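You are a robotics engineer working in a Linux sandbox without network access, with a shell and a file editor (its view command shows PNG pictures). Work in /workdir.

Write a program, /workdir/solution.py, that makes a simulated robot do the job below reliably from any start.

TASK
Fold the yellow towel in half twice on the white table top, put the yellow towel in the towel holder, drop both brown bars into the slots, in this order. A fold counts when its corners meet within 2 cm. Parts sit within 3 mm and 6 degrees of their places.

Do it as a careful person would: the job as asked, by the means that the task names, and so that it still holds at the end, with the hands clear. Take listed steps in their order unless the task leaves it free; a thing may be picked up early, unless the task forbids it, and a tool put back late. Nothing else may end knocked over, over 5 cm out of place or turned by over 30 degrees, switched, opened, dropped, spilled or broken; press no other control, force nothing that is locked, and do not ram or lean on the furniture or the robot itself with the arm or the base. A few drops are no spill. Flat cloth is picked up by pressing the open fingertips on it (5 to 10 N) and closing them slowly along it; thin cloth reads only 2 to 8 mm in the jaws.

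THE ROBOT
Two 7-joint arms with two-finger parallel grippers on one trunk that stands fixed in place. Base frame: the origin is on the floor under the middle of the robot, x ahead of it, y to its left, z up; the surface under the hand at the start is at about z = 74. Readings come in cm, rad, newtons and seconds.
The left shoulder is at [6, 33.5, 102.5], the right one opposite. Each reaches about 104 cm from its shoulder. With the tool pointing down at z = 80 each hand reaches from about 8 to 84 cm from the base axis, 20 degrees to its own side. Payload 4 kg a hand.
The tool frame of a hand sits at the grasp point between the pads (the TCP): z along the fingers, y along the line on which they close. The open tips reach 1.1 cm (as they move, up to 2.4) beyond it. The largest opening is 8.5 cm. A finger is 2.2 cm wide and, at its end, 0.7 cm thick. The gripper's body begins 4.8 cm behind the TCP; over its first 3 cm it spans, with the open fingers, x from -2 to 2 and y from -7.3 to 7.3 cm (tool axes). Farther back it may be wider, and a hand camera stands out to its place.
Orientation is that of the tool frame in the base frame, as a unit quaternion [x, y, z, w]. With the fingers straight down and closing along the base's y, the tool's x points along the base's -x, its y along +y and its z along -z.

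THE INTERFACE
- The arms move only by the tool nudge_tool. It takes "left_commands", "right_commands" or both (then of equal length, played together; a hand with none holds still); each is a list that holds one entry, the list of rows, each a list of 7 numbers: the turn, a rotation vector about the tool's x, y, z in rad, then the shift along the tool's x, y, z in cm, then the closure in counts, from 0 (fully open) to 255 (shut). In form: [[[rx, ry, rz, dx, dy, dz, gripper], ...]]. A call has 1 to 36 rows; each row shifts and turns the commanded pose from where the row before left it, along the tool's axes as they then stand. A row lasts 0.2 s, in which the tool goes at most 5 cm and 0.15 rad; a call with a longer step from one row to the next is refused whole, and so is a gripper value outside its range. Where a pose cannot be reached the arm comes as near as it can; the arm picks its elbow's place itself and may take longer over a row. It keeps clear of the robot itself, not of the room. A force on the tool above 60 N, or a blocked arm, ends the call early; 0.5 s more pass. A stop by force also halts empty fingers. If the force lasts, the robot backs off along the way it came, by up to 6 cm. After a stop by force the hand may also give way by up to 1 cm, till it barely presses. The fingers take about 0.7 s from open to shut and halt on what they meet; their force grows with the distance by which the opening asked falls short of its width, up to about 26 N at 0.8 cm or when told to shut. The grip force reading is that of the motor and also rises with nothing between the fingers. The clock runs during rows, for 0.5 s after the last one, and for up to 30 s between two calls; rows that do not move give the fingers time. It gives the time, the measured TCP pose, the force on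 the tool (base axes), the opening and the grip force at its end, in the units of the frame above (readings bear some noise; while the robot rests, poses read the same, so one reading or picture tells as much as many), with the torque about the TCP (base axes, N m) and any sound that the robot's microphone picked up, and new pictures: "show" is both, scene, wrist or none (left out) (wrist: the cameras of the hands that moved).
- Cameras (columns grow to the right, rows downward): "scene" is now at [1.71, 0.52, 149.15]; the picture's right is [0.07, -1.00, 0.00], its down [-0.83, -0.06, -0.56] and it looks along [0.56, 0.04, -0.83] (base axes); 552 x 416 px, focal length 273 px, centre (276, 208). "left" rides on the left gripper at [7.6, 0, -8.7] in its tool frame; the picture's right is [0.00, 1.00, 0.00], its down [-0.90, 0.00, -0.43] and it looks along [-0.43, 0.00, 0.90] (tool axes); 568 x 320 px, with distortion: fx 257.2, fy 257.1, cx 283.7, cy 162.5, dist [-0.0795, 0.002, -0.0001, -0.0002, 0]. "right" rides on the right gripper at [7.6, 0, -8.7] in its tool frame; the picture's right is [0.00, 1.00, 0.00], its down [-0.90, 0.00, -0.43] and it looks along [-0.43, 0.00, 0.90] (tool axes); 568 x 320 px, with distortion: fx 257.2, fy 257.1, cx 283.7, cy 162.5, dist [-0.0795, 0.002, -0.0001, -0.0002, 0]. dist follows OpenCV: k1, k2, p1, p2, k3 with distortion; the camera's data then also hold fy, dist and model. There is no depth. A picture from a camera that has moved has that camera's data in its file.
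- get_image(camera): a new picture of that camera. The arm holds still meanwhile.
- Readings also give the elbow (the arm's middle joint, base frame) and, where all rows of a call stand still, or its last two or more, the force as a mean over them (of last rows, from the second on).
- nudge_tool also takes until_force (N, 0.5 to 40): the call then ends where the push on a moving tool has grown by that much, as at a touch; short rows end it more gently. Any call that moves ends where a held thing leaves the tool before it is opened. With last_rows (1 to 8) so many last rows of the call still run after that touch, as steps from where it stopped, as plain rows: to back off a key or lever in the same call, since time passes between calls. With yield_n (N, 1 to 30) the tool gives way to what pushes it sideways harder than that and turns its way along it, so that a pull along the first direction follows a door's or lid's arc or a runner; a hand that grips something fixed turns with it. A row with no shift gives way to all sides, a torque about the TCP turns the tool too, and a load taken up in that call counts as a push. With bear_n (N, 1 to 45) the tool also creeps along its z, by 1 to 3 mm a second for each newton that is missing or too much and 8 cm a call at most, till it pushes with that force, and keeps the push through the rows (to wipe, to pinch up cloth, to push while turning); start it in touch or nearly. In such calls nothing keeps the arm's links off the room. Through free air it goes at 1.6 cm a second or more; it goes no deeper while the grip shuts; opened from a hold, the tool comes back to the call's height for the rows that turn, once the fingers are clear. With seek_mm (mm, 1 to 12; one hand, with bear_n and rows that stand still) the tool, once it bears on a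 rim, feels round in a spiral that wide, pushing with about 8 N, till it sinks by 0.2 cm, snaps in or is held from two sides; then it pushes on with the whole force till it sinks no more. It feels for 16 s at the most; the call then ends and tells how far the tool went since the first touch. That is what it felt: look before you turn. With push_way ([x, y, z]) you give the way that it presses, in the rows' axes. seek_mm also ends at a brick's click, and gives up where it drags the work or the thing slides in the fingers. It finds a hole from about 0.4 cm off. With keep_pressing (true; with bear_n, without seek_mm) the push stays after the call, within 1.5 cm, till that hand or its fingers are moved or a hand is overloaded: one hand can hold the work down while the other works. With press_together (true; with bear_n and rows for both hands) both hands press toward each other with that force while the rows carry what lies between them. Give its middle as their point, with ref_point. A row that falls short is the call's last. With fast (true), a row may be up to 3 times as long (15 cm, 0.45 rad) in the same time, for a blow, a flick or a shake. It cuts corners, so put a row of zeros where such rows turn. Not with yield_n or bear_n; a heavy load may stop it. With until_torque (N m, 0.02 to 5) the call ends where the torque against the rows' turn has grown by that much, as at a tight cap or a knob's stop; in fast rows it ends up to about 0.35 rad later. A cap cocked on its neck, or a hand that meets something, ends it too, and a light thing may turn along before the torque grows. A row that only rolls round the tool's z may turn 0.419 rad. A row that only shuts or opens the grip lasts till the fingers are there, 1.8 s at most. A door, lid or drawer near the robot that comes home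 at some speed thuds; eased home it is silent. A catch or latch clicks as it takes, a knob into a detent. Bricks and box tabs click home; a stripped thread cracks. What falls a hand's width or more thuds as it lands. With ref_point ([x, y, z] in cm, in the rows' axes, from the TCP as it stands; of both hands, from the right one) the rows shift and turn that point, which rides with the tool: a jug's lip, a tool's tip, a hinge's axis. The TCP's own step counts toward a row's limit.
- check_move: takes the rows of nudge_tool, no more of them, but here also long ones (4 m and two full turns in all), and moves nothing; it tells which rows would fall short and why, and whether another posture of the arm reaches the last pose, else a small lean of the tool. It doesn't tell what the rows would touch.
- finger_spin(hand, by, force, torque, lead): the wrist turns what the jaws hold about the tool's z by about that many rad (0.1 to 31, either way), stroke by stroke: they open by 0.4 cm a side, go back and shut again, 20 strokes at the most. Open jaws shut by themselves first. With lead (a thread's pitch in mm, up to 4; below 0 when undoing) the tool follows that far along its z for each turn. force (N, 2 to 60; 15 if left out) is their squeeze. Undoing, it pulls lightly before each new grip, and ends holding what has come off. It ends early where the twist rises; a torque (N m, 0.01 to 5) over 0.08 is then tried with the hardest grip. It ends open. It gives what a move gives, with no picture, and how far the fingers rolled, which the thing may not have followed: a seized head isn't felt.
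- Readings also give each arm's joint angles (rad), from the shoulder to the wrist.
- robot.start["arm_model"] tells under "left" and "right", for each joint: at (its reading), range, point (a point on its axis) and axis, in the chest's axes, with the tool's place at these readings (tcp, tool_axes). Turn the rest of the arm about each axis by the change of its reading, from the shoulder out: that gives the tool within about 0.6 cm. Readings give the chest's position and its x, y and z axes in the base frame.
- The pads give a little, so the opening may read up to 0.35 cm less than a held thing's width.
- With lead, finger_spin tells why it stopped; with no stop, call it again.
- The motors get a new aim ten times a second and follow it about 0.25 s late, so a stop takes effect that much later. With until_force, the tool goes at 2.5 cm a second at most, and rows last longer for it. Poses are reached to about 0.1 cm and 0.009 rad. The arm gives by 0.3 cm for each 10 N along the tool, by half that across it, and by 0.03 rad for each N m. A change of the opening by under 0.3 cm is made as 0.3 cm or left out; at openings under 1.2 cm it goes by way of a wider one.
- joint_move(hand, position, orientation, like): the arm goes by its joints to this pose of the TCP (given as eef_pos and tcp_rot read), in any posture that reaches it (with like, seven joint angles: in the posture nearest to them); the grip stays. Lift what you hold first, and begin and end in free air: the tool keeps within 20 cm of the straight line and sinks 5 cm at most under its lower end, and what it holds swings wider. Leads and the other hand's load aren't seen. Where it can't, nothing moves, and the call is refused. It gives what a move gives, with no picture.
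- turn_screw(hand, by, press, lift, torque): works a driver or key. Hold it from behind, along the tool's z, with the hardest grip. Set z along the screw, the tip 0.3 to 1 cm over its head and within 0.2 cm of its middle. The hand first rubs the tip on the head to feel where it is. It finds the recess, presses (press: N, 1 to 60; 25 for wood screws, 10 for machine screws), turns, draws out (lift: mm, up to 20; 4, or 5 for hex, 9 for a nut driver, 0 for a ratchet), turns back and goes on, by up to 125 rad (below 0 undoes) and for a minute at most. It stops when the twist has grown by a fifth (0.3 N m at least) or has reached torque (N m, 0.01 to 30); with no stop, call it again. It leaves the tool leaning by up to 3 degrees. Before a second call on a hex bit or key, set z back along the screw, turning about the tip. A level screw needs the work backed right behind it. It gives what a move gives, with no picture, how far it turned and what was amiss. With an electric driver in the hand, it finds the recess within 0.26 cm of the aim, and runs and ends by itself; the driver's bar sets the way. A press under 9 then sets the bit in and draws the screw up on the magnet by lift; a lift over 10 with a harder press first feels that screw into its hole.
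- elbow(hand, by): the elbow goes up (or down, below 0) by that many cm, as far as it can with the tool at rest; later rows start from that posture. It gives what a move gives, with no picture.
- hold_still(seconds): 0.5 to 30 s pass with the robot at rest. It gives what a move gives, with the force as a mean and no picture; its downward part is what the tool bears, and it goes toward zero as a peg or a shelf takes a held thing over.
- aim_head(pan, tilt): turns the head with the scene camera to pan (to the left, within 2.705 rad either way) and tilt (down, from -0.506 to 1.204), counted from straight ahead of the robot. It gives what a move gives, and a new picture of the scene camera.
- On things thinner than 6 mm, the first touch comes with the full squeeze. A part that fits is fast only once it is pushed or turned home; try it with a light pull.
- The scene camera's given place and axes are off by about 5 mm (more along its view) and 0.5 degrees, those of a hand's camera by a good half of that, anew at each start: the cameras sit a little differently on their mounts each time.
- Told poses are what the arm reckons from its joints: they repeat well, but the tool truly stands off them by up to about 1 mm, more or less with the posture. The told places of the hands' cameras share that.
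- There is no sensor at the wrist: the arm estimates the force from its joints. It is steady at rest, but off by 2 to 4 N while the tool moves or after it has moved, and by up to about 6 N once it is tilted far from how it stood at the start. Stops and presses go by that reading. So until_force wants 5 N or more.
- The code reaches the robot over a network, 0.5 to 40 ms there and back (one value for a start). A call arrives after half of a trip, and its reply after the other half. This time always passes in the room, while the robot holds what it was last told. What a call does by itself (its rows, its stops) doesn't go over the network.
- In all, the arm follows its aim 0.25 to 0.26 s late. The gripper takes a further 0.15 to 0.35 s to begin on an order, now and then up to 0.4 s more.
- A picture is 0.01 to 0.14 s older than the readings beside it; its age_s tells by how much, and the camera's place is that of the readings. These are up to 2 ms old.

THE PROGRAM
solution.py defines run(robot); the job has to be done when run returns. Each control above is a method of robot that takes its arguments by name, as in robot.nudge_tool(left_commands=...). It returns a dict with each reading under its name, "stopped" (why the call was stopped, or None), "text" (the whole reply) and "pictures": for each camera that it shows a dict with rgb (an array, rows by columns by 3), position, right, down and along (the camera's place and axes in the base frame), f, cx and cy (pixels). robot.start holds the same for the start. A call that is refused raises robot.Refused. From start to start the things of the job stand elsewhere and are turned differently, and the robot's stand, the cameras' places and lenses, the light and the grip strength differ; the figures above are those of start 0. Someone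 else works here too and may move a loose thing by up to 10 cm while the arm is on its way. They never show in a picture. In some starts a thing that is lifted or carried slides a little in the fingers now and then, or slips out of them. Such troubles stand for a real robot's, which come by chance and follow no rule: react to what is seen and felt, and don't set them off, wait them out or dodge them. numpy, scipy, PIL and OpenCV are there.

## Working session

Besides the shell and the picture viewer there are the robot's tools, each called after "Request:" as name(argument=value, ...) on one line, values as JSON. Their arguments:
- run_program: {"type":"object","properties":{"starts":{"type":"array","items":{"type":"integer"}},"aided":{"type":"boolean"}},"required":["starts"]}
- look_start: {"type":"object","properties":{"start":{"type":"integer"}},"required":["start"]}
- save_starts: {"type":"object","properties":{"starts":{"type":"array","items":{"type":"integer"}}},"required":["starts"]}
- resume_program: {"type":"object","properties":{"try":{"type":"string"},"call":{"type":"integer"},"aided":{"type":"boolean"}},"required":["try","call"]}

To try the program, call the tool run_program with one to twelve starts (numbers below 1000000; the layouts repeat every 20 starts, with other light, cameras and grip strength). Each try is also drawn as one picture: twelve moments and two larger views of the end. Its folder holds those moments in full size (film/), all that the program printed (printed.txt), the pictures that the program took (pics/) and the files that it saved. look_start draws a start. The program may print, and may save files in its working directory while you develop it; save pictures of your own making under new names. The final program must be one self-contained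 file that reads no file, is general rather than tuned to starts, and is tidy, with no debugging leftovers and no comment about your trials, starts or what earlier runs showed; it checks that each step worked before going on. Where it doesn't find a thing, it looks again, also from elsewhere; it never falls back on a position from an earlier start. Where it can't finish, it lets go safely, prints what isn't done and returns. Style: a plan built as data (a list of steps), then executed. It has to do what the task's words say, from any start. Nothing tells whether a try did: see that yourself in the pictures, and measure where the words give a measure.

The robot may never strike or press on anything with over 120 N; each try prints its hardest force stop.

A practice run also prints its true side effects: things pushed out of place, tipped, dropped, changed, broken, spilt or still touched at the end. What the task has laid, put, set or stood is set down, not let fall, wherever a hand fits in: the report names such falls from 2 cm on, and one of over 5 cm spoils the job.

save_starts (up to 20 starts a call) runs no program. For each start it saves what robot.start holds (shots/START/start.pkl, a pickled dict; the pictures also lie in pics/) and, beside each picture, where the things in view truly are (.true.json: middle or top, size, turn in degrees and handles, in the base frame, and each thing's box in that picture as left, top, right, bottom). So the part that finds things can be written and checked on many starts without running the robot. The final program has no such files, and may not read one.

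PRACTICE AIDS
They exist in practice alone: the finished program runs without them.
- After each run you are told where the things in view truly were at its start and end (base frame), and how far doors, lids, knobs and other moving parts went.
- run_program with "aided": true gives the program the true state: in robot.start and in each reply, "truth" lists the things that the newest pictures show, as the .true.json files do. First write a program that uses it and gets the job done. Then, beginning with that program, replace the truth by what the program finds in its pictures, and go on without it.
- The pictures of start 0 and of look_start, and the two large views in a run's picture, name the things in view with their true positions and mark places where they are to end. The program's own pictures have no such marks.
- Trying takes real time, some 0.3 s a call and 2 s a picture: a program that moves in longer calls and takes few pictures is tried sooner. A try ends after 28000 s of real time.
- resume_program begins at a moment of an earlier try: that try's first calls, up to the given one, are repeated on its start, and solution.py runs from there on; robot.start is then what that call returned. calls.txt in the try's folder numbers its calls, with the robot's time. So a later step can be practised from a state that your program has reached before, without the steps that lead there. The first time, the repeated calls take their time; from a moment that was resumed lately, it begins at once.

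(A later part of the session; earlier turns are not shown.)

```bash
cd /workdir && sed -n 1,420p solution.py
```

```text
"""Folds the yellow towel twice, lays it in the towel holder and sets both bars into the holder's slots.

Lengths are in cm, angles in rad, places in the robot's base frame.
"""
from collections import namedtuple
from contextlib import suppress
from functools import cached_property, partial

import cv2
import numpy as np
from scipy.ndimage import gaussian_filter, gaussian_filter1d, maximum_filter1d
from scipy.optimize import least_squares
from scipy.spatial.transform import Rotation

X, Y, Z = np.eye(3)
QUARTER = np.pi / 2
HANDS = ("left", "right")

TABLE = 74.0
TOWEL_WIDTH, TOWEL_LENGTH = 30.0, 42.0
HOLDER_SIZE = (30.6, 23.6)
HOLDER_FLOOR, HOLDER_RIM, SLOT_BOTTOM, SLOT_TOP = TABLE + 0.8, TABLE + 3.0, TABLE + 4.0, TABLE + 6.0
SLOT_OFFSET = 6.0
BAR_LENGTH, BAR_WIDTH, BAR_HEIGHT = 24.2, 1.8, 2.0

Place = namedtuple("Place", "middle angle slope", defaults=[0.0])
Pose = namedtuple("Pose", "point axes gap")


class Trouble(Exception):
    """Something did not come out as planned."""


def require(condition, complaint):
    if not condition:
        raise Trouble(complaint)


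# ---------------------------------------------------------------- geometry

def unit(v):
    return v / np.linalg.norm(v)


def turn(vector):
    return cv2.Rodrigues(np.asarray(vector, float))[0]


def turn_between(axes, goal):
    return Rotation.from_matrix(axes.T @ goal).as_rotvec()


def way(angle):
    return np.array([np.cos(angle), np.sin(angle), 0.0])


def heading(v):
    return np.arctan2(v[1], v[0])


def at(point, z):
    return np.array([point[0], point[1], z], float)


def apart(a, b):
    return np.hypot(a[0] - b[0], a[1] - b[1])


def steps(count):
    return np.linspace(0, 1, count + 1)[1:]


def eased(count):
    return (1 - np.cos(np.pi * steps(count))) / 2


def blend(a, b, share):
    return a + (b - a) * share


# ---------------------------------------------------------------- pictures

MOUNT_PLAY = np.array([0.005] * 3 + [0.3] * 3)


class View:
    """A picture and its camera. `mount` corrects the camera's pose: a turn and a shift in its own axes."""

    def __init__(self, picture, mount=np.zeros(6)):
        self.picture, self.mount = picture, mount
        axes = np.column_stack([picture[k] for k in ("right", "down", "along")])
        self.axes = axes @ turn(mount[:3])
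        self.eye = np.array(picture["position"]) + axes @ mount[3:]
        self.focal = np.array([picture["f"], picture.get("fy", picture["f"])])
        self.centre = np.array([picture["cx"], picture["cy"]])
        self.dist = np.array(picture.get("dist", np.zeros(5)), float)

    def remounted(self, mount):
        view = View(self.picture, mount)
        view.balanced = self.balanced
        return view

    def bend(self, flat):
        r2 = np.minimum((flat ** 2).sum(-1, keepdims=True), 3.0)
        return 1 + self.dist[0] * r2 + self.dist[1] * r2 ** 2

    def pixels(self, points):
        local = (points - self.eye) @ self.axes
        flat = local[..., :2] / np.maximum(local[..., 2:], 1e-3)
        return flat * self.bend(flat) * self.focal + self.centre

    def on_plane(self, pixels, z):
        flat = bent = (pixels - self.centre) / self.focal
        for _ in range(12):
            flat = bent / self.bend(flat)
        rays = flat @ self.axes[:, :2].T + self.axes[:, 2]
        return self.eye + rays * ((z - self.eye[2]) / rays[..., 2])[..., None]

    @cached_property
    def balanced(self):
        """The picture in units of the table's white, with NaN on the black fingers."""
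        rgb = np.asarray(self.picture["rgb"], np.float32) + 4
        soft = cv2.blur(rgb, (7, 7))
        red, yellow, light = hues(soft)
        grey = (abs(red) < 0.15) & (abs(red + yellow) < 0.22) & (soft.max(-1) < 250)
        grey &= light > np.percentile(light, 75) - 0.6
        white = np.median(soft[grey], 0) if grey.sum() > 200 else np.full(3, np.percentile(soft, 90))
        red, _, light = hues(soft / white)
        black = cv2.morphologyEx(np.uint8((light < -1.2) & (red < 0.1)), cv2.MORPH_OPEN, disc(3))
        return np.where(cv2.dilate(black, disc(9))[..., None], np.nan, rgb / white).astype(np.float32)

    def colours(self, points):
        uv = self.pixels(points).astype(np.float32)
        return cv2.remap(self.balanced, uv[..., 0], uv[..., 1], cv2.INTER_LINEAR, borderValue=(np.nan,) * 3)


def hues(rgb):
    """Redness, yellowness and lightness; the first two hardly change in a shadow."""
    r, g, b = np.moveaxis(np.log(rgb), -1, 0)
    return r - g, g - b, g


def disc(radius):
    return cv2.getStructuringElement(cv2.MORPH_ELLIPSE, (2 * int(radius) + 1,) * 2)


def grid(middle, half, step):
    ticks = np.arange(-half, half, step)
    return middle + ticks[:, None, None] * X + ticks[None, :, None] * Y


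def cloth_mask(rgb, step):
    """The towel's yellow checks, with the pale stripes between them filled in."""
    red, yellow, _ = hues(rgb)
    checks = cv2.morphologyEx(np.uint8((yellow > 0.55) & (yellow > 2 * red)), cv2.MORPH_OPEN, disc(0.25 / step))
    return cv2.morphologyEx(checks, cv2.MORPH_CLOSE, np.ones((int(2.4 / step) | 1,) * 2, np.uint8))


# ---------------------------------------------------------------- finding the towel

def cloth_patch(view, near, radius):
    """The points of the largest patch of yellow cloth, or None."""
    step = 0.3
    points = grid(near, radius, step)
    count, labels, stats, _ = cv2.connectedComponentsWithStats(cloth_mask(view.colours(points), step))
    if count < 2 or stats[1:, cv2.CC_STAT_AREA].max() * step ** 2 < 100:
        return None
    return points[labels == 1 + stats[1:, cv2.CC_STAT_AREA].argmax()]


def spot_towel(view):
    """The towel's rough middle, or None."""
    patch = cloth_patch(view, at((60, 0), TABLE), 60)
    return None if patch is None else patch.mean(0)


def hem_points(view, patch, normal):
    """Where the cloth gives way to the table along one side of a patch."""
    step, along = 0.04, np.cross(Z, normal)
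    stations = np.arange((patch @ along).min() + 1, (patch @ along).max() - 1, 0.15)
    across = (patch @ normal).max() + np.arange(-5, 2.4, step)
    points = at((0, 0), patch[0, 2]) + stations[:, None, None] * along + across[:, None] * normal
    _, yellow, light = hues(gaussian_filter(view.colours(points), (1.5, 3, 0), truncate=2))
    drop = -np.gradient(yellow, step, axis=1)
    peaks = (drop > 0.17) & (drop == maximum_filter1d(np.nan_to_num(drop), 13)) & (yellow > 0.08)
    peaks[:, -15:] = False
    rows, outermost = np.arange(len(stations)), len(across) - 16 - peaks[:, -16::-1].argmax(1)
    beyond = rows, outermost + 14
    on_table = (yellow[beyond] < 0.2) & (light[beyond] > np.nanmedian(light) - 0.45)
    return points[rows, outermost][peaks.any(1) & on_table]


def towel_corners(view, near, z):
    """The corners of the towel's outline (far left, near left, near right, far right), or None."""
    patch = cloth_patch(view, at(near, z), 38)
    if patch is None:
        return None
    angle = (np.radians(cv2.minAreaRect(np.float32(patch[:, :2]))[2]) + np.pi / 4) % QUARTER - np.pi / 4
    lines = []
    for side in range(4):
        hem = hem_points(view, patch, way(angle + side * QUARTER))
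        if len(hem) < 25:
            return None
        dx, dy, x, y = cv2.fitLine(np.float32(hem[:, :2]), cv2.DIST_L1, 0, 0.001, 0.001).ravel()
        lines.append([dy, -dx, dx * y - dy * x])
    corners = np.cross(lines, np.roll(lines, -1, 0))
    return np.array([at(c[:2] / c[2], TABLE) for c in corners])


def side_lengths(corners):
    """Lengths of the left, near, right and far sides."""
    return np.linalg.norm(corners - np.roll(corners, -1, 0), axis=1)


def cloth_areas(view, corners, margin):
    """The areas of yellow cloth that show within and beyond an outline, widened by a margin."""
    step = 0.3
    points = grid(corners.mean(0), 34, step)
    inward = np.cross(Z, np.roll(corners, -1, 0) - corners) / side_lengths(corners)[:, None]
    within = ((points[..., None, :] - corners) * inward).sum(-1).min(-1) > -margin
    cloth = cloth_mask(view.colours(points), step)
    return cloth[within].sum() * step ** 2, cloth[~within].sum() * step ** 2


# ---------------------------------------------------------------- finding the holder

Wall = namedtuple("Wall", "normal distance spans")

WALLS = ([Wall(s * X, HOLDER_SIZE[0] / 2, [(-11.3, 11.3)]) for s in (1, -1)]
         + [Wall(s * Y, HOLDER_SIZE[1] / 2, [(-14.8, -9.5), (-2.0, 2.0), (9.5, 14.8)]) for s in (1, -1)])


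def best_box(mask, points, size, margin, angles):
    """The score and the place of the box that best covers a mask and has a clear margin round it."""
    step = points[1, 0, 0] - points[0, 0, 0]
    reach = int((np.hypot(*size) / 2 + margin) / step) + 1
    u, v = np.mgrid[-reach:reach + 1, -reach:reach + 1] * step
    best = (-np.inf, None)
    for angle in angles:
        c, s, _ = way(angle)
        out = np.maximum(abs(u * c + v * s) - size[0] / 2, abs(v * c - u * s) - size[1] / 2)
        inside, ring = out <= 0, (out > 0) & (out <= margin)
        score = cv2.filter2D(mask, -1, inside / inside.sum() - ring / ring.sum(), borderType=cv2.BORDER_CONSTANT)
        if score.max() > best[0]:
            best = (score.max(), Place(at(points[np.unravel_index(score.argmax(), score.shape)], TABLE), angle))
    return best


def spot_holder(view, near, radius):
    """The holder's rough place, or None."""
    step = 0.5
    points = grid(at(near, HOLDER_RIM - 1), radius + 20, step)
    rgb = view.colours(points)
    red, yellow, _ = hues(rgb)
    wood = (yellow > 0.16) & (red > 0.04) & (red < yellow)
    mask = np.float32(np.select([np.isnan(red), cloth_mask(rgb, step) > 0], [0.4, 0.5], wood))
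    score, place = best_box(mask, points, HOLDER_SIZE, 2.0, np.radians(np.arange(-45, 46, 3)))
    return place if score > 0.3 else None


def wall_marks(view, place, reach):
    """Where wood gives way to table near the holder's outline: rows of (column, row, z, wall).

    Each stretch of the outline that is in view gives a mark, be it on a true edge or not.
    """
    across = np.arange(-reach - 0.3, reach + 0.3, 0.02)
    marks = []
    for index, wall in enumerate(WALLS):
        normal = turn(Z * place.angle) @ wall.normal
        foot = place.middle + normal * wall.distance
        level = foot if (view.eye - foot) @ normal > 0 else at(foot, HOLDER_RIM)
        along = np.concatenate([np.linspace(a, b, int((b - a) / 0.3)) for a, b in wall.spans])
        edge = level + np.outer(along, np.cross(Z, normal))
        rgb = view.colours(edge[:, None] + across[:, None] * normal)
        warmth = rgb[..., 0] - rgb[..., 2]
        drop = np.nan_to_num(-gaussian_filter1d(warmth, 5, axis=1, order=1)[:, 15:-15])
        clear = np.isfinite(warmth).all(1) & (hues(rgb)[1] < 0.6).all(1) & (bar_mask(rgb).mean(1) < 0.4)
        pixels = view.pixels(edge + np.outer(across[15 + drop.argmax(1)], normal))[clear]
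        marks.append(np.column_stack([pixels, np.tile([level[2], index], (len(pixels), 1))]))
    return np.vstack(marks)


def fit_holder(views, guess, calibrate=False):
    """Slides and turns the holder till its outline lies on the edges in the views of one camera.

    With `calibrate` the camera's mount is fitted too. Returns the place (None if it does not fit) and the mount.
    """
    normals = np.array([wall.normal for wall in WALLS])
    distances = np.array([wall.distance for wall in WALLS])

    def unpack(p):
        return Place(at(p, TABLE), p[2]), (p[3:] if calibrate else views[0].mount)

    def gaps(p):
        place, mount = unpack(p)
        points = np.vstack([v.remounted(mount).on_plane(m[:, :2], m[:, 2]) for v, m in zip(views, marks)])
        return ((points - place.middle) @ turn(Z * place.angle) * normals[walls]).sum(1) - distances[walls]

    prior = fitted = np.r_[guess.middle[:2], guess.angle, np.zeros(6 if calibrate else 0)]
    play = np.r_[3, 3, 0.3, MOUNT_PLAY][:len(prior)]
    for reach in (1.4, 0.6, 0.6):
        place, mount = unpack(fitted)
        marks = [wall_marks(v.remounted(mount), place, reach) for v in views]
        walls = np.concatenate([m[:, 3] for m in marks]).astype(int)
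        for loss, scale in (("soft_l1", reach / 4), ("cauchy", reach / 8)):
            fitted = least_squares(lambda p: np.r_[gaps(p), 0.05 * (p - prior) / play], fitted,
                                   x_scale=play, loss=loss, f_scale=scale).x
    place, mount = unpack(fitted)
    agree = abs(gaps(fitted)) < (0.15 if mount.any() else 0.8)
    sound = all(agree[pair].sum() >= max(12, 0.7 * pair.sum()) for pair in (walls < 2, walls >= 2))
    return (place if sound else None), mount


def measure_holder(view, was):
    """The holder's exact place at or near where it was, or None."""
    place = fit_holder([view], was)[0] if view.mount.any() else None
    if place is None and (guess := spot_holder(view, was.middle, 14)):
        place, _ = fit_holder([view], guess)
    return place


# ---------------------------------------------------------------- finding the bars

SILHOUETTE_HEIGHT = 0.78 * BAR_HEIGHT       # the lit top shows better than the shaded sides


def bar_mask(rgb):
    """1 on dark brown; less on the paler brown of a glare, which things lit by the red floor share; else 0."""
    red, yellow, light = hues(rgb)
    dark, pale = (red < 0.35) & (light < -0.55), (red < 0.26) & (light < -0.15)
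    return np.select([dark, pale], [1.0, 0.35]) * ((red > 0.1) & (red > 0.9 * yellow))


def spot_bars(view, near, radius):
    """The rough places of the bars that lie about at the height of `near`, the clearest first."""
    step = 0.4
    points = grid(near + Z * BAR_HEIGHT / 2, radius + 14, step)
    rgb = view.colours(points)
    red, yellow, _ = hues(rgb)
    floor = cv2.morphologyEx(np.uint8((red > 0.25) & (red > 1.5 * yellow)), cv2.MORPH_OPEN, disc(3 / step))
    mask = np.float32(np.select([np.isnan(red), floor > 0], [0.3, 0.0], bar_mask(rgb)))
    places, angles = [], np.radians(np.arange(-90, 90, 3))
    for _ in range(2):
        score, place = best_box(mask, points, (BAR_LENGTH - 0.7, BAR_WIDTH + 0.6), 1.6, angles)
        if score < 0.4:
            break
        places.append(Place(at(place.middle, near[2]), place.angle))
        local = abs((points - place.middle) @ turn(Z * place.angle))
        mask[(local[..., 0] < BAR_LENGTH / 2 + 4) & (local[..., 1] < 2)] = 0
    return places


def bar_shadow(view, near):
    """The silhouette of the bar nearest to a point, cast on a level plane: its two ends, the one nearer to the
    camera first, and its width at that end."""
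    step = 0.06
    guess = min(spot_bars(view, near, 12), key=lambda g: apart(g.middle, near), default=None)
    require(guess, "the bar is not where it was seen")
    middle, along = guess.middle + Z * BAR_HEIGHT / 2, way(guess.angle)
    points = grid(middle, 18, step)
    brown = np.uint8(bar_mask(view.colours(points)) > 0)
    points = points[cv2.morphologyEx(brown, cv2.MORPH_OPEN, disc(0.2 / step)) > 0]
    for band in (2.2, 1.7, 1.7):
        own = points[abs((points - middle) @ np.cross(Z, along)) < band]
        require(len(own) * step ** 2 > 10, "the bar is hidden")
        middle, along = own.mean(0), np.linalg.eigh(np.cov(own.T))[1][:, -1]
    along *= np.sign((view.eye - middle) @ along)
    runs = (own - middle) @ along
    first, last = np.percentile(runs, [99.9, 0.1])
    return middle + np.outer([first, last], along), (abs(runs - first + 0.65) < 0.3).sum() * step ** 2 / 0.6


def measure_bar(above, beside, near):
    """A bar's place in space, from a view along it and one from its side, and whether it lies on its side."""
    (ends, tenon_width), (line, _) = bar_shadow(above, near), bar_shadow(beside, near)
    normal = np.cross(*(line - beside.eye))
    rays = ends - above.eye
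    scales = (beside.eye - above.eye) @ normal / (rays @ normal)
    near_end, far_end = above.eye + rays * scales[:, None]
    along = unit(far_end - near_end)
    middle = near_end + along * BAR_LENGTH / 2 - Z * SILHOUETTE_HEIGHT
    return Place(middle, heading(along), np.arcsin(along[2])), tenon_width * scales[0] > 1.4

# ---------------------------------------------------------------- moving the arms

DOWN = np.diag([-1.0, 1.0, -1.0])
SHOULDER = {"left": np.array([6.0, 33.5, 102.5]), "right": np.array([6.0, -33.5, 102.5])}
# The left elbow leans in, away from the wall, except where it must make room for the right arm.
SWIVEL = {"left": np.radians(-22), "right": np.radians(-30)}
SWIVEL_OUT = np.radians(30)
WRIST_TO_TIP, WRIST_REACH = 33.35, 71.0
OPEN = 8.5


def tip_depth(gap):
    """How far the fingertips reach beyond the TCP at this opening."""
    return 2.4 - 5.715 * (1 - np.sqrt(1 - (gap / 11.43 - 0.1045) ** 2))


def tip_pose(hand, tip, yaw, gap, tilt=np.zeros(3), level=False):
    """Fingers down with their tips at a point, leaning as far as the reach needs.

    With `level` the hand leans only about the jaws' line, so that both fingertips stay at one height.
    """
    upright = turn(tilt) @ turn(Z * yaw) @ DOWN
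    about = unit(np.cross(upright[:, 2], tip - SHOULDER[hand]))
    if level:
        about = upright[:, 1] * np.sign(upright[:, 1] @ about)
    for lean in np.radians(np.arange(0, 60, 0.25)):
        axes = turn(about * lean) @ upright
        if np.linalg.norm(tip - WRIST_TO_TIP * axes[:, 2] - SHOULDER[hand]) <= WRIST_REACH:
            break
    return Pose(tip - axes[:, 2] * tip_depth(gap), axes, gap)


class Arm:
    """The kinematics of one arm, used to choose its posture."""

    def __init__(self, model, chest):
        self.zero, self.limits = np.array(model["at"]), np.array(model["range"])
```

```bash
cd /workdir && sed -n 420,800p solution.py
```

```text
        self.zero, self.limits = np.array(model["at"]), np.array(model["range"])
        self.pivots, self.tcp = np.array(model["point"]) + chest, np.array(model["tcp"]) + chest
        self.joint_axes, self.tool_axes = np.array(model["axis"]), np.array(model["tool_axes"]).T

    def forward(self, joints):
        """The TCP, the tool's axes and the elbow's swivel about the line from shoulder to wrist."""
        axes, shift, pivots = np.eye(3), np.zeros(3), []
        for axis, pivot, angle in zip(self.joint_axes, self.pivots, joints - self.zero):
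            pivots.append(axes @ pivot + shift)
            joint = turn(unit(axis) * angle)
            shift, axes = axes @ (pivot - joint @ pivot) + shift, axes @ joint
        line, elbow = unit(pivots[5] - pivots[1]), pivots[3] - pivots[1]
        left = unit(np.cross(Z, line))
        return axes @ self.tcp + shift, axes @ self.tool_axes, np.arctan2(elbow @ left, elbow @ np.cross(line, left))

    def joints_for(self, pose, swivel, guess):
        def misfit(joints):
            point, axes, now = self.forward(joints)
            return np.r_[point - pose.point, 30 * turn_between(axes, pose.axes), 10 * (now - swivel)]

        low, high = self.limits.T
        return least_squares(misfit, np.clip(guess, low + 0.05, high - 0.05), bounds=(low + 0.01, high - 0.01)).x


class Rig:
    """The robot's controls, in terms of poses in the base frame."""

    def __init__(self, robot):
        self.robot, self.state = robot, robot.start
        self.arms = {h: Arm(robot.start["arm_model"][h], np.array(robot.start["chest position"])) for h in HANDS}
        self.mounts = {camera: np.zeros(6) for camera in (*HANDS, "scene")}

    def gap(self, hand):
        return self.state[hand + "_finger_gap"]

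    def pose(self, hand, gap):
        """Where the hand is now, with this opening."""
        axes = Rotation.from_quat(self.state[hand + "_tcp_rot"]).as_matrix()
        return Pose(np.array(self.state[hand + "_eef_pos"], float), axes, gap)

    def tip(self, hand):
        point, axes, gap = self.pose(hand, self.gap(hand))
        return point + axes[:, 2] * tip_depth(min(gap, OPEN))

    def follow(self, path, stride=3.0, **options):
        """Goes through waypoints, each a dict of hand to Pose, in one row or more to each.

        Returns True if a move by feel ended early.
        """
        now = {hand: self.pose(hand, None) for hand in path[0]}
        rows = []
        for goal in path:
            legs = {h: (goal[h].point - now[h].point, turn_between(now[h].axes, goal[h].axes)) for h in now}
            longest = max(max(np.linalg.norm(s) / stride, np.linalg.norm(t) / 0.12) for s, t in legs.values())
            count = max(1, int(np.ceil(longest)))
            rows += [{h: Pose(now[h].point + s * share, now[h].axes @ turn(t * share), goal[h].gap)
                      for h, (s, t) in legs.items()} for share in steps(count)]
            now = goal
        for first in range(0, len(rows), 36):
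            part = rows[first:first + 36]
            self.state = self.robot.nudge_tool(**{h + "_commands": [self.commands(h, part)] for h in now}, **options)
            stopped = self.state["stopped"]
            if stopped and options:
                return True
            require(not stopped, stopped)
            require(options or all(np.linalg.norm(self.pose(h, None).point - part[-1][h].point) < 1.5 for h in now),
                    "a hand fell short of its pose")
        return False

    def commands(self, hand, rows):
        commands, before = [], self.pose(hand, None)
        for pose in (row[hand] for row in rows):
            closure = np.clip(255 * (1 - pose.gap / OPEN), 0, 255)
            command = np.r_[turn_between(before.axes, pose.axes), (pose.point - before.point) @ before.axes, closure]
            commands.append(np.round(command, 5).tolist())
            before = pose
        return commands

    def move(self, goal, stride=4.0, **options):
        return self.follow([goal], stride, **options)

    def fingers(self, hands, gaps, **options):
        return self.follow([{hand: self.pose(hand, gap) for hand in hands} for gap in gaps], **options)

    def shift(self, hands, offset, gap, stride=1.5, **options):
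        poses = {hand: self.pose(hand, gap) for hand in hands}
        return self.move({hand: p._replace(point=p.point + offset) for hand, p in poses.items()}, stride, **options)

    def seat(self, hand, tip, yaw, gap=OPEN, swivel=None):
        """Goes through free air to a pose, in the posture with the elbow up and the wrist wound to `yaw`."""
        pose = tip_pose(hand, tip, yaw, gap)
        bearing, side = heading(tip - SHOULDER[hand]), np.sign(SHOULDER[hand][1])
        guess = [-side * bearing, 0.8, 0, 1.2, 0, 1.1, np.pi - side * (yaw - bearing)]
        self.state = self.robot.joint_move(
            hand=hand, position=pose.point.tolist(), orientation=Rotation.from_matrix(pose.axes).as_quat().tolist(),
            like=self.arms[hand].joints_for(pose, swivel or SWIVEL[hand], guess).tolist())
        require(not self.state["stopped"], self.state["stopped"])
        if abs(self.gap(hand) - gap) > 1:
            self.fingers([hand], [gap])

    def raise_elbow(self, hand):
        try:
            self.state = self.robot.elbow(hand=hand, by=15)
        except self.robot.Refused:
            pass

    def look(self, camera):
        self.state = self.robot.hold_still(seconds=0.5)
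        return View(self.robot.get_image(camera=camera)["pictures"][camera], self.mounts[camera])


# ---------------------------------------------------------------- what is known of the table

CALIBRATION_LOOKS = [(-7, -6, 19, 30), (0, -6, 15, 90), (7, -3, 19, 180), (8, -28, 21, 180)]


class Job:
    """The robot and the latest knowledge of where things are."""

    def __init__(self, robot):
        self.rig = Rig(robot)
        self.holder = None      # its Place
        self.bench = None       # a free spot on the table that both hands reach
        self.towel = None       # its middle
        self.filled = set()     # the sides, 1 (far) or -1 (near), whose slots hold a bar
        self.astray = []        # Places of bars that lie on the holder outside the slots

    def near_holder(self, dx, dy, z):
        return at(self.holder.middle + turn(Z * self.holder.angle) @ [dx, dy, 0], z)

    def park_right(self):
        self.rig.seat("right", np.array([36.0, -58.0, 100.0]), -QUARTER)

    def park_left(self):
        self.rig.seat("left", np.array([38.0, 24.0, 112.0]), QUARTER)

    def scene_views(self):
        """The scene camera's picture, then more of them with the arms out of the way and the head turned."""
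        yield self.rig.look("scene")
        self.park_right()
        self.park_left()
        for pan in (0.45, -0.45, 0.0):
            self.rig.robot.aim_head(pan=pan, tilt=1.0)
            yield self.rig.look("scene")

    def let_go(self):
        """Lowers what the hands hold, opens them and lifts them clear."""
        rig = self.rig
        holding = [hand for hand in HANDS if 0.12 < rig.gap(hand) < BAR_WIDTH + 0.6]
        if holding:
            rig.shift(holding, Z * (TABLE + 0.6 - min(rig.tip(hand)[2] for hand in holding)), 0, 1.0, until_force=7)
            rig.fingers(holding, [2.6, 4.0])
        for hand in HANDS:
            if (rise := TABLE + 18 - rig.tip(hand)[2]) > 1:
                rig.fingers([hand], [4.0])
                rig.shift([hand], rise * (Z + 0.2 * way(heading(SHOULDER[hand] - rig.tip(hand)))), 4.0)


def look_at_holder(job):
    """Measures the holder's place from above, searching for it if need be; returns the view."""
    def guesses():
        if job.holder:
            yield job.holder
        yield from filter(None, (spot_holder(view, (50, 25), 25) for view in job.scene_views()))

    for job.holder in guesses():
        for height in (18, 24):
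            job.rig.seat("left", job.near_holder(0, -7, TABLE + height), job.holder.angle + QUARTER)
            view = job.rig.look("left")
            if place := measure_holder(view, job.holder):
                job.holder = place
                return view
    raise Trouble("the holder was not found")


def surveyed(job):
    return job.bench is not None


def survey(job):
    """Finds the holder and calibrates the left hand's camera on it."""
    rig = job.rig
    job.park_right()
    look_at_holder(job)
    views = []
    for dx, dy, height, yaw in CALIBRATION_LOOKS:
        rig.move({"left": tip_pose("left", job.near_holder(dx, dy, TABLE + height), np.radians(yaw), OPEN)})
        views.append(rig.look("left"))
    place, mount = fit_holder(views, job.holder, calibrate=True)
    require(place and (abs(mount) < 5 * MOUNT_PLAY).all(), "the looks at the holder do not agree")
    job.holder, rig.mounts["left"] = place, mount
    job.bench = at(place.middle + [np.clip(50 - place.middle[0], -1.5, 7), -30.5, 0], TABLE)


# ---------------------------------------------------------------- the towel

class Grip(namedtuple("Grip", "spans yaws")):
    """Both hands on one line across the towel, at `spans` from its middle, jaws square to the line."""

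    def tips(self, line):
        return {hand: line.middle + span * way(line.angle) for hand, span in zip(HANDS, self.spans)}

    def poses(self, line, z, gap=0.0, tilts=(0, 0), toward=X, level=False):
        return {hand: tip_pose(hand, at(tip, z), line.angle + yaw, gap, np.cross(Z, toward) * np.radians(tilt), level)
                for (hand, tip), yaw, tilt in zip(self.tips(line).items(), self.yaws, tilts)}


# How a hanging towel is laid: its size along the way; how far it hangs from the fingertips; their course as (run,
# height), which lands the hem, unrolls the rest and pulls the plies straight; the hands' tilts in degrees at the
# beginning and at the end; and the opening that lets go.
Lay = namedtuple("Lay", "length hang course tilts_first tilts_last release")

TOWEL_SIZES = [(TOWEL_WIDTH, TOWEL_LENGTH), (TOWEL_LENGTH / 2, TOWEL_WIDTH), (TOWEL_LENGTH / 2, TOWEL_WIDTH / 2)]
CLOSING_STEP, SWEEPING_STEP = 0.6, 0.225
HEM_DISTANCE = 10.25    # of the folded towel's middle

FIRST_GRIP = Grip((12.95, -13.7), (np.pi, -np.pi))
FIRST_GAP, FIRST_PRESS = 4.2, 7
FIRST_COURSE = [(0, 21.3), (4.5, 18.3), (20.4, 3.2), (23.9, 3.2), (26.2, 0.9)]
FIRST_LAY = Lay(TOWEL_LENGTH / 2, 19.1, FIRST_COURSE, (0, 0), (10, 10), 3.8)

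SECOND_GRIP = Grip((9.1, -9.05), (np.pi, 0.0))
SECOND_GAP, SECOND_PRESS, SECOND_SHIFT = 4.3, 10, -0.12
SECOND_COURSE = [(0, 15.8), (2, 12.8), (7, 12.8), (17.1, 3.2), (18.1, 3.2), (20.4, 0.9), (22.9, 0.9)]
SECOND_LAY = Lay(TOWEL_WIDTH / 2, 13.1, SECOND_COURSE, (0, 18), (10, 25), 3.8)

CARRY_GRIP = Grip((8.6, -8.6), (np.pi, 0.0))
CARRY_TILTS = (0, 15)
FREE_END = 6.7      # from the resting fingertip to the towel's corners
SPINE_REACH, SPINE_PRESS = 8.5, 14
HOLDER_COURSE = [(0, 7.9), (4, 6.9), (7.9, 3.2), (8.2, 3.2), (10.5, 0.9)]
HOLDER_LAY = Lay(TOWEL_WIDTH / 2, 7.5, HOLDER_COURSE, (15, 38), (0, 20), 7.6)
HOLDER_SHIFT = -2.0


def measure_towel(job, folds):
    """The corners of the towel's outline, seen from above; searches for it if need be."""
    def guesses():
        for _ in range(0 if job.towel is None else 3):
            yield job.towel
        for view in job.scene_views():
            if (found := spot_towel(view)) is not None:
                yield found
                yield job.towel

    rig = job.rig
    for guess in guesses():
        rig.seat("right", at(guess - [9, 28, 0], TABLE + 21), 0.0 if folds else -np.pi)
        rig.seat("left", at(guess + [TOWEL_SIZES[folds][0] / 2 - 5, 3, 0], TABLE + 21), np.pi, swivel=SWIVEL_OUT)
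        view = rig.look("left")
        corners = towel_corners(view, guess, TABLE + 0.2 * (1 + folds))
        found = spot_towel(view) if corners is None else corners.mean(0)
        job.towel = guess if found is None else found
        if corners is not None and apart(guess, job.towel) < 4:
            return corners
    raise Trouble("the towel's outline was not seen")


def has_size(corners, folds, tolerance):
    return (abs(side_lengths(corners) - np.tile(TOWEL_SIZES[folds], 2)) < tolerance).all()


def folded(job, folds):
    return has_size(measure_towel(job, folds), folds, 2.0)


def hover(job, poses, corners):
    job.rig.move(poses)
    require(cloth_areas(job.rig.look("left"), corners, 2.0)[1] < 25, "the towel has been moved")


def require_cloth(rig):
    require(all(rig.gap(hand) > 0.1 for hand in HANDS), "a hand does not hold the towel")


def finish_pinch(rig):
    """Eases the press, so that the table's friction does not keep the fingers from shutting."""
    eased_off = {hand: (pose := rig.pose(hand, 0))._replace(point=pose.point + Z * 0.1) for hand in HANDS}
    rig.follow([eased_off] * 6)
    require_cloth(rig)


def pinch(job, grip, line, corners, gap, press):
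    """Presses the open fingertips on the cloth to either side of a line and shuts them slowly along it."""
    rig = job.rig
    hover(job, grip.poses(line, TABLE + 10, gap, level=True), corners)
    rig.move(grip.poses(line, TABLE + 1, gap, level=True), 2.0)
    for _ in range(5):      # a fingertip that lifts off for a moment ends the call
        rig.fingers(HANDS, [gap] * 8, bear_n=press)
        if not rig.fingers(HANDS, [*np.arange(gap - CLOSING_STEP, 1.1, -CLOSING_STEP), 0], bear_n=press):
            break
        gap = min(rig.gap(hand) for hand in HANDS)
    finish_pinch(rig)


def pinch_spine(job, grip, line, corners, reach):
    """Pinches the folded edge: one fingertip rests on the cloth at `line`, the other sweeps the edge up to it."""
    rig = job.rig
    inward = way(line.angle + QUARTER)
    upright = grip.poses(Place(line.middle - inward * reach / 2, line.angle), TABLE + 10, level=True)

    def poses(z, gap):
        result = {}
        for hand, tip in grip.tips(line).items():
            axes = turn(np.cross(inward, Z) * np.arcsin(0.25 / (gap + 0.7))) @ upright[hand].axes
            jaws = axes[:, 1] * np.sign(axes[:, 1] @ inward)
            result[hand] = Pose(at(tip, z) - jaws * gap / 2 - axes[:, 2] * tip_depth(gap), axes, gap)
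        return result

    hover(job, poses(TABLE + 10, reach), corners)
    rig.move(poses(TABLE + 1.3, reach), 2.0)
    for _ in range(5):
        rig.fingers(HANDS, [reach] * 8, bear_n=SPINE_PRESS)
        offsets = {hand: rig.pose(hand, None).point - pose.point for hand, pose in poses(TABLE, reach).items()}
        gaps = [*np.arange(reach, 1.4, -SWEEPING_STEP), 1.3]
        # The fingers lag a row behind their orders, so each row's pose is that for the opening before.
        sweep = [{hand: Pose(p.point + offsets[hand], p.axes, order) for hand, p in poses(TABLE, gap).items()}
                 for gap, order in zip(gaps + [1.0] * 3, gaps[1:] + [0] * 4)]
        if not rig.follow(sweep, bear_n=SPINE_PRESS) or (reach := min(rig.gap(hand) for hand in HANDS)) < 1.3:
            break
    finish_pinch(rig)


def lift(rig, grip, line, height, tilts=(0, 0), toward=X):
    """Lifts the pinched towel, the hands tilting as they rise; returns the line that the fingertips are on."""
    first = min(rig.tip(hand)[2] for hand in HANDS)
    rig.follow([grip.poses(line, blend(first, TABLE + 0.2 + height, s), tilts=np.multiply(tilts, s), toward=toward)
                for s in steps(int(3 + height / 2.5))])
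    require_cloth(rig)
    return Place(at(line.middle, TABLE + 0.2 + height), line.angle)


def lay_path(lay, goal, toward):
    """The fingertips' places along the course, each with the share of it that lies behind."""
    runs, heights = np.transpose(lay.course)
    start = goal + toward * (lay.hang - lay.length / 2 - runs[-1])
    return [(start + toward * run + Z * np.interp(run, runs, heights), run / runs[-1])
            for run in np.unique(np.r_[np.linspace(0, runs[-1], int(runs[-1] / 0.9)), runs].round(2))]


def swing(rig, grip, line, goal, tilts_from, tilts_to, toward):
    """Carries the hanging towel, at its height, to another line."""
    z = line.middle[2]
    rig.follow([grip.poses(Place(blend(line.middle, goal.middle, s), blend(line.angle, goal.angle, s)), z,
                           tilts=blend(np.array(tilts_from), np.array(tilts_to), s), toward=toward) for s in eased(18)])
    require_cloth(rig)
    return Place(at(goal.middle, z), goal.angle)


def release(rig, opening):
    """Opens the jaws without sinking the lower fingertip, and draws them back out of the cloth."""
    poses = {hand: rig.pose(hand, None) for hand in HANDS}

    def row(gap, back):
        return {hand: Pose(point + Z * abs(axes[2, 1]) * (gap - 0.4) / 2 - axes[:, 2] * back, axes, gap)
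                for hand, (point, axes, _) in poses.items()}

    rig.follow([row(gap, 0) for gap in [1.4, *blend(1.4, opening, steps(2)), opening]]
               + [row(opening, back) for back in 5 * steps(5)])
    rig.shift(HANDS, Z * 5, opening)


def lay_down(rig, grip, line, lay, goal, toward):
    """Carries the hanging towel on and lays it flat, with its middle at the goal and its fold foremost."""
    path = lay_path(lay, goal, toward)
    first, last = np.array(lay.tilts_first), np.array(lay.tilts_last)
    line = swing(rig, grip, line, Place(path[0][0], heading(toward) + QUARTER), first, first, toward)
    lead_in = [(blend(line.middle, path[0][0], share), 0) for share in steps(4)]
    rig.follow([grip.poses(Place(point, line.angle), point[2], tilts=blend(first, last, share ** 2), toward=toward)
                for point, share in lead_in + path])
    release(rig, lay.release)


def fold(job, grip, line, lay, goal, toward):
    """Lifts the towel by its pinched middle, so that the halves hang together, and lays them down."""
    job.towel = goal
    line = lift(job.rig, grip, line, lay.hang + 4.7, lay.tilts_first, toward)
    lay_down(job.rig, grip, line, lay, goal, toward)


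def fold_once(job):
```

```bash
cd /workdir && sed -n 800,1110p solution.py
```

```text
def fold_once(job):
    far_left, near_left, near_right, far_right = corners = measure_towel(job, 0)
    require(has_size(corners, 0, 9), "the towel does not lie spread out")
    line = Place(job.towel, heading(far_left - near_left + far_right - near_right))
    pinch(job, FIRST_GRIP, line, corners, FIRST_GAP, FIRST_PRESS)
    fold(job, FIRST_GRIP, line, FIRST_LAY, job.bench, X)


def fold_twice(job):
    _, near_left, near_right, _ = corners = measure_towel(job, 1)
    require(has_size(corners, 1, 5), "the towel does not lie folded once")
    angle = heading(near_left - near_right) - QUARTER
    line = Place((near_left + near_right) / 2 + turn(Z * angle) @ [HEM_DISTANCE, SECOND_SHIFT, 0], angle)
    pinch(job, SECOND_GRIP, line, corners, SECOND_GAP, SECOND_PRESS)
    fold(job, SECOND_GRIP, line, SECOND_LAY, job.bench, -Y)


def stowed(job):
    if apart(job.towel, job.holder.middle) > HOLDER_SIZE[1] / 2:
        return False
    job.park_right()
    view = look_at_holder(job)
    rim = np.array([job.near_holder(x * HOLDER_SIZE[0] / 2, y * HOLDER_SIZE[1] / 2, HOLDER_RIM)
                    for x, y in ((1, 1), (-1, 1), (-1, -1), (1, -1))])
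    within, beyond = cloth_areas(view, rim, 0.0)
    return within > np.prod(TOWEL_SIZES[2]) / 3 and beyond < 5


def stow_towel(job):
    rig, grip, lay = job.rig, CARRY_GRIP, HOLDER_LAY
    _, near_left, near_right, far_right = corners = measure_towel(job, 2)
    require(has_size(corners, 2, 5), "the towel does not lie folded twice")
    require(apart(job.towel, job.holder.middle) > 19, "the towel does not lie clear of the holder")
    angle = heading(far_right - near_right)
    line = Place(near_left + unit(near_right - near_left) * FREE_END + way(angle) * HEM_DISTANCE, angle)
    pinch_spine(job, grip, line, corners, SPINE_REACH)
    line = lift(rig, grip, Place(line.middle - way(angle + QUARTER) * 0.5, angle), 18.8, CARRY_TILTS, -Y)
    halfway = Place(blend(line.middle, job.holder.middle, 0.6), job.holder.angle)
    line = swing(rig, grip, line, halfway, CARRY_TILTS, lay.tilts_first, -Y)
    rig.raise_elbow("left")
    for _ in range(3):
        line = swing(rig, grip, line, job.holder, lay.tilts_first, lay.tilts_first, -Y)
        was, job.holder = job.holder, measure_holder(rig.look("left"), job.holder) or job.holder
        if apart(was.middle, job.holder.middle) < 2:
            break
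    job.towel = job.holder.middle
    lay_down(rig, grip, line, lay, job.near_holder(0, HOLDER_SHIFT, HOLDER_FLOOR), way(job.holder.angle - QUARTER))


# ---------------------------------------------------------------- the bars

BAR_OPENING = 4.2
BAR_GRIP_HEIGHT = 0.4       # of the fingertips over the bar's underside
TABLE_CLEARANCE = 3.2       # of a carried bar's underside
SLOT_CLEARANCE = SLOT_TOP - SLOT_BOTTOM + 1.6
SIDES = (1, -1)
LEFT_REACH = 62             # from the shoulder, with the hand upright
HANDOVER_YAW = {"left": np.pi, "right": 0.0}
HANDOVER_BACK = 3.5


def bar_pose(hand, bar, rise, gap, back=0.0, aside=0.0):
    """The hand across a bar, `rise` over the height of the grip and `back` from its middle toward the camera."""
    tip = bar.middle + turn(Z * bar.angle) @ [-back, aside, BAR_GRIP_HEIGHT + rise]
    return {hand: tip_pose(hand, tip, bar.angle, gap, level=True)}


def slot_place(job, side):
    return Place(job.near_holder(side * SLOT_OFFSET, 0, SLOT_BOTTOM), job.holder.angle + QUARTER)


def bar_ends(bar):
    along = way(bar.angle) * np.cos(bar.slope) + Z * np.sin(bar.slope)
    return bar.middle + np.outer([1, -1], along) * BAR_LENGTH / 2


def in_slot(job, bar, side):
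    slot = slot_place(job, side)
    errors = (bar_ends(bar) - slot.middle) @ turn(Z * slot.angle)
    return (abs(errors[:, 1:]) < [0.6, 1.1]).all() and abs(errors[:, 0].mean()) < 1.2


def locate_bar(job, hand, bar):
    """Measures the bar that lies about here; returns its place and whether it lies on its side."""
    rig = job.rig
    lowest = np.radians(15 if hand == "left" else -172)
    bar = bar._replace(angle=lowest + (bar.angle - lowest) % np.pi)
    rig.seat(hand, at(bar.middle - way(bar.angle) * 6.5, TABLE + 19), bar.angle)
    for _ in range(4):
        views = []
        for aside in (np.copysign(5, (SHOULDER[hand] - bar.middle) @ way(bar.angle + QUARTER)), 0):
            rig.move(bar_pose(hand, bar, 11, OPEN, back=6.5, aside=aside))
            views.append(rig.look(hand))
        was, (bar, rolled) = bar, measure_bar(views[1], views[0], bar.middle)
        require(abs(bar.middle[2] - TABLE - 4) < 6, "what was seen is no bar")
        if np.linalg.norm(was.middle - bar.middle) < 1.5 and way(was.angle) @ way(bar.angle) > 0.995:
            return (Place(at(bar.middle, TABLE), bar.angle) if lies_flat(bar) else bar), rolled
    raise Trouble("the bar does not lie still")


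def bars_seated(job, count):
    """Looks which slots hold a bar, and notes any bar that lies on the holder outside them."""
    guesses = spot_bars(look_at_holder(job), at(job.holder.middle, SLOT_BOTTOM), 12)
    bars = [locate_bar(job, "left", guess)[0] for guess in guesses]
    job.filled = {side for side in SIDES for bar in bars if in_slot(job, bar, side)}
    job.astray = [bar for bar in bars if not any(in_slot(job, bar, side) for side in SIDES)]
    return len(job.filled) >= count


def nearer_hand(bar):
    return "left" if apart(bar.middle, SHOULDER["left"]) < LEFT_REACH or bar.middle[1] > 0 else "right"


def find_loose_bar(job):
    """The hand for the next bar, the bar's place, and whether it lies on its side."""
    def guesses():
        while job.astray:
            yield job.astray.pop()
        for view in job.scene_views():
            seated = [view.on_plane(view.pixels(slot_place(job, side).middle), TABLE) for side in job.filled]
            for bar in sorted(spot_bars(view, job.bench - Y * 15, 42), key=lambda bar: -bar.middle[1]):
                if all(apart(bar.middle, other) > 5 for other in seated):
                    yield bar

    for guess in guesses():
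        hand = nearer_hand(guess)
        (job.park_right if hand == "left" else job.park_left)()
        try:
            bar, rolled = locate_bar(job, hand, guess)
        except (Trouble, job.rig.robot.Refused):
            continue
        if not any(in_slot(job, bar, side) for side in SIDES):
            return hand, bar, rolled
    raise Trouble("no loose bar was found")


def require_bar(rig, hand):
    require(abs(rig.gap(hand) - BAR_WIDTH) < 0.5, "the bar is not in the fingers")


def settle(rig, goal):
    """Goes to a pose and takes out what error is left."""
    rig.move(goal, 2.0)
    rig.move(goal)


def close_on_bar(rig, hand):
    rig.fingers([hand], [3.0, 2.2, 0, 0])
    require_bar(rig, hand)


def take_bar(job, hand, bar, height, back=0.0):
    """Grips a bar and lifts its underside to a height; returns how far back of its middle it is held."""
    rig = job.rig
    settle(rig, bar_pose(hand, bar, 3, BAR_OPENING, back))
    rig.move(bar_pose(hand, bar, 0, BAR_OPENING, back), 0.5, until_force=10)
    require(rig.tip(hand)[2] < bar.middle[2] + BAR_HEIGHT - 0.7, "the fingers met something")
    close_on_bar(rig, hand)
    held = (bar.middle - rig.tip(hand)) @ way(bar.angle)
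    rig.shift([hand], Z * (height - bar.middle[2]), 0)
    require_bar(rig, hand)
    return held


def set_bar_down(job, hand, goal, back):
    rig = job.rig
    rig.move(bar_pose(hand, goal, TABLE_CLEARANCE, 0, back), 2.0)
    require_bar(rig, hand)
    rig.move(bar_pose(hand, goal, 0.05, 0, back), 0.4, until_force=7)
    rig.fingers([hand], [2.6, BAR_OPENING])
    rig.shift([hand], Z * 14, BAR_OPENING, 2.5)
    job.park_right()
    return goal


def lies_flat(bar):
    return (bar_ends(bar)[:, 2] < TABLE + 1.1).all()


def bring_to_bench(job, hand, bar):
    """Sets a bar down where the left hand reaches it; returns that place."""
    goal = Place(job.bench, np.copysign(QUARTER, SHOULDER[hand][1]))
    droop = abs(np.sin(bar.slope)) * BAR_LENGTH / 2
    height = TABLE + TABLE_CLEARANCE if lies_flat(bar) else max(bar.middle[2], SLOT_TOP) + droop + 1.5
    held = take_bar(job, hand, bar, height)
    job.rig.move(bar_pose(hand, goal, height - TABLE, 0, held), 2.0)
    return set_bar_down(job, hand, goal, held)


def roll_upright(job, giver, bar):
    """Passes a bar that lies on its side to the other hand, the two at a right angle, and sets it on the bench."""
    rig, taker = job.rig, "left" if giver == "right" else "right"
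    places = {hand: Place(job.bench, yaw) for hand, yaw in HANDOVER_YAW.items()}
    axis = job.bench + Z * (TABLE_CLEARANCE + BAR_HEIGHT / 2)

    def leaning(hand, away, gap):
        point, axes, _ = bar_pose(hand, places[hand], TABLE_CLEARANCE + away, gap, HANDOVER_BACK)[hand]
        roll = turn(-X * np.copysign(QUARTER / 2, SHOULDER[hand][1]))
        return {hand: Pose(axis + roll @ (point - axis), roll @ axes, gap)}

    take_bar(job, giver, bar, TABLE + TABLE_CLEARANCE, HANDOVER_BACK)
    rig.move(bar_pose(giver, places[giver], TABLE_CLEARANCE, 0, HANDOVER_BACK), 2.0)
    rig.move(leaning(giver, 0, 0), 2.0)
    rig.seat(taker, at(job.bench + Y * np.copysign(28, SHOULDER[taker][1]), TABLE + 24), HANDOVER_YAW[taker])
    require_bar(rig, giver)
    rig.move(leaning(taker, 9, BAR_OPENING))
    rig.move(leaning(taker, 0, BAR_OPENING), 1.0, until_force=10)
    close_on_bar(rig, taker)
    rig.fingers([giver], [2.6, BAR_OPENING])
    rig.move(leaning(giver, 24, BAR_OPENING), 2.5)
    return set_bar_down(job, taker, places[taker], HANDOVER_BACK)


def stands_still(job, place):
    return place and apart(place.middle, job.holder.middle) < 0.5 and abs(place.angle - job.holder.angle) < 0.02


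def line_up(job, side, held):
    """Holds the bar over its slots. A close look tells if the holder has moved; a look from higher up, where to."""
    rig = job.rig
    for _ in range(5):
        settle(rig, bar_pose("left", slot_place(job, side), SLOT_CLEARANCE, 0, back=held))
        require_bar(rig, "left")
        if stands_still(job, fit_holder([rig.look("left")], job.holder)[0]):
            return
        rig.move(bar_pose("left", slot_place(job, 0), 13, 0, back=7), 2.0)
        place = measure_holder(rig.look("left"), job.holder)
        require(place, "the holder is not where it was seen")
        if stands_still(job, place):
            return
        job.holder = place
    raise Trouble("the holder does not stand still")


def slot_bar(job):
    rig, side = job.rig, max(set(SIDES) - job.filled)
    hand, bar, rolled = find_loose_bar(job)
    for _ in range(3):
        if hand == "left" and lies_flat(bar) and not rolled:
            break
        guess = (roll_upright if rolled and lies_flat(bar) else bring_to_bench)(job, hand, bar)
        hand, (bar, rolled) = "left", locate_bar(job, "left", guess)
    require(lies_flat(bar) and not rolled, "the bar does not lie upright on the table")
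    held = take_bar(job, "left", bar, SLOT_BOTTOM + SLOT_CLEARANCE)
    line_up(job, side, held)
    settle(rig, bar_pose("left", slot_place(job, side), SLOT_CLEARANCE - 0.8, 0, back=held))
    rig.move(bar_pose("left", slot_place(job, side), 0, 0, back=held), 0.25, until_force=5)
    require_bar(rig, "left")
    if rig.tip("left")[2] > SLOT_BOTTOM + BAR_GRIP_HEIGHT + 0.7:
        rig.fingers(["left"], [0] * 3, bear_n=8, seek_mm=4)
    rig.fingers(["left"], [2.6, BAR_OPENING])
    rig.shift(["left"], Z * 10, BAR_OPENING)


def hands_clear(job):
    return all(job.rig.tip(hand)[2] > TABLE + 24 for hand in HANDS)


def clear_hands(job):
    job.park_right()
    job.park_left()


# ---------------------------------------------------------------- the plan

# A step's action is repeated till its check passes, `tries` times at the most.
Step = namedtuple("Step", "name action check tries")

PLAN = [
    Step("find the holder", survey, surveyed, 4),
    Step("fold the towel in half", fold_once, partial(folded, folds=1), 3),
    Step("fold the towel in half again", fold_twice, partial(folded, folds=2), 3),
    Step("put the towel in the holder", stow_towel, stowed, 3),
    Step("set one bar into its slots", slot_bar, partial(bars_seated, count=1), 15),
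    Step("set the other bar into its slots", slot_bar, partial(bars_seated, count=2), 15),
    Step("take the hands away", clear_hands, hands_clear, 2),
]


def guarded(job, name, action):
    """Runs an action; if it gets into trouble, says so and frees the hands."""
    troubles = (Trouble, job.rig.robot.Refused)
    try:
        return action(job)
    except troubles as trouble:
        print(f"{name}: {trouble}")
    with suppress(*troubles):
        job.let_go()
    return None


def attempt(job, step):
    for _ in range(step.tries):
        guarded(job, step.name, step.action)
        if guarded(job, step.name, step.check):
            return True
    return False


def run(robot):
    job = Job(robot)
    for index, step in enumerate(PLAN):
        if not attempt(job, step):
            guarded(job, "take the hands away", clear_hands)
            print("Not done:", "; ".join(later.name for later in PLAN[index:-1]))
            return
    print("Done.")
```

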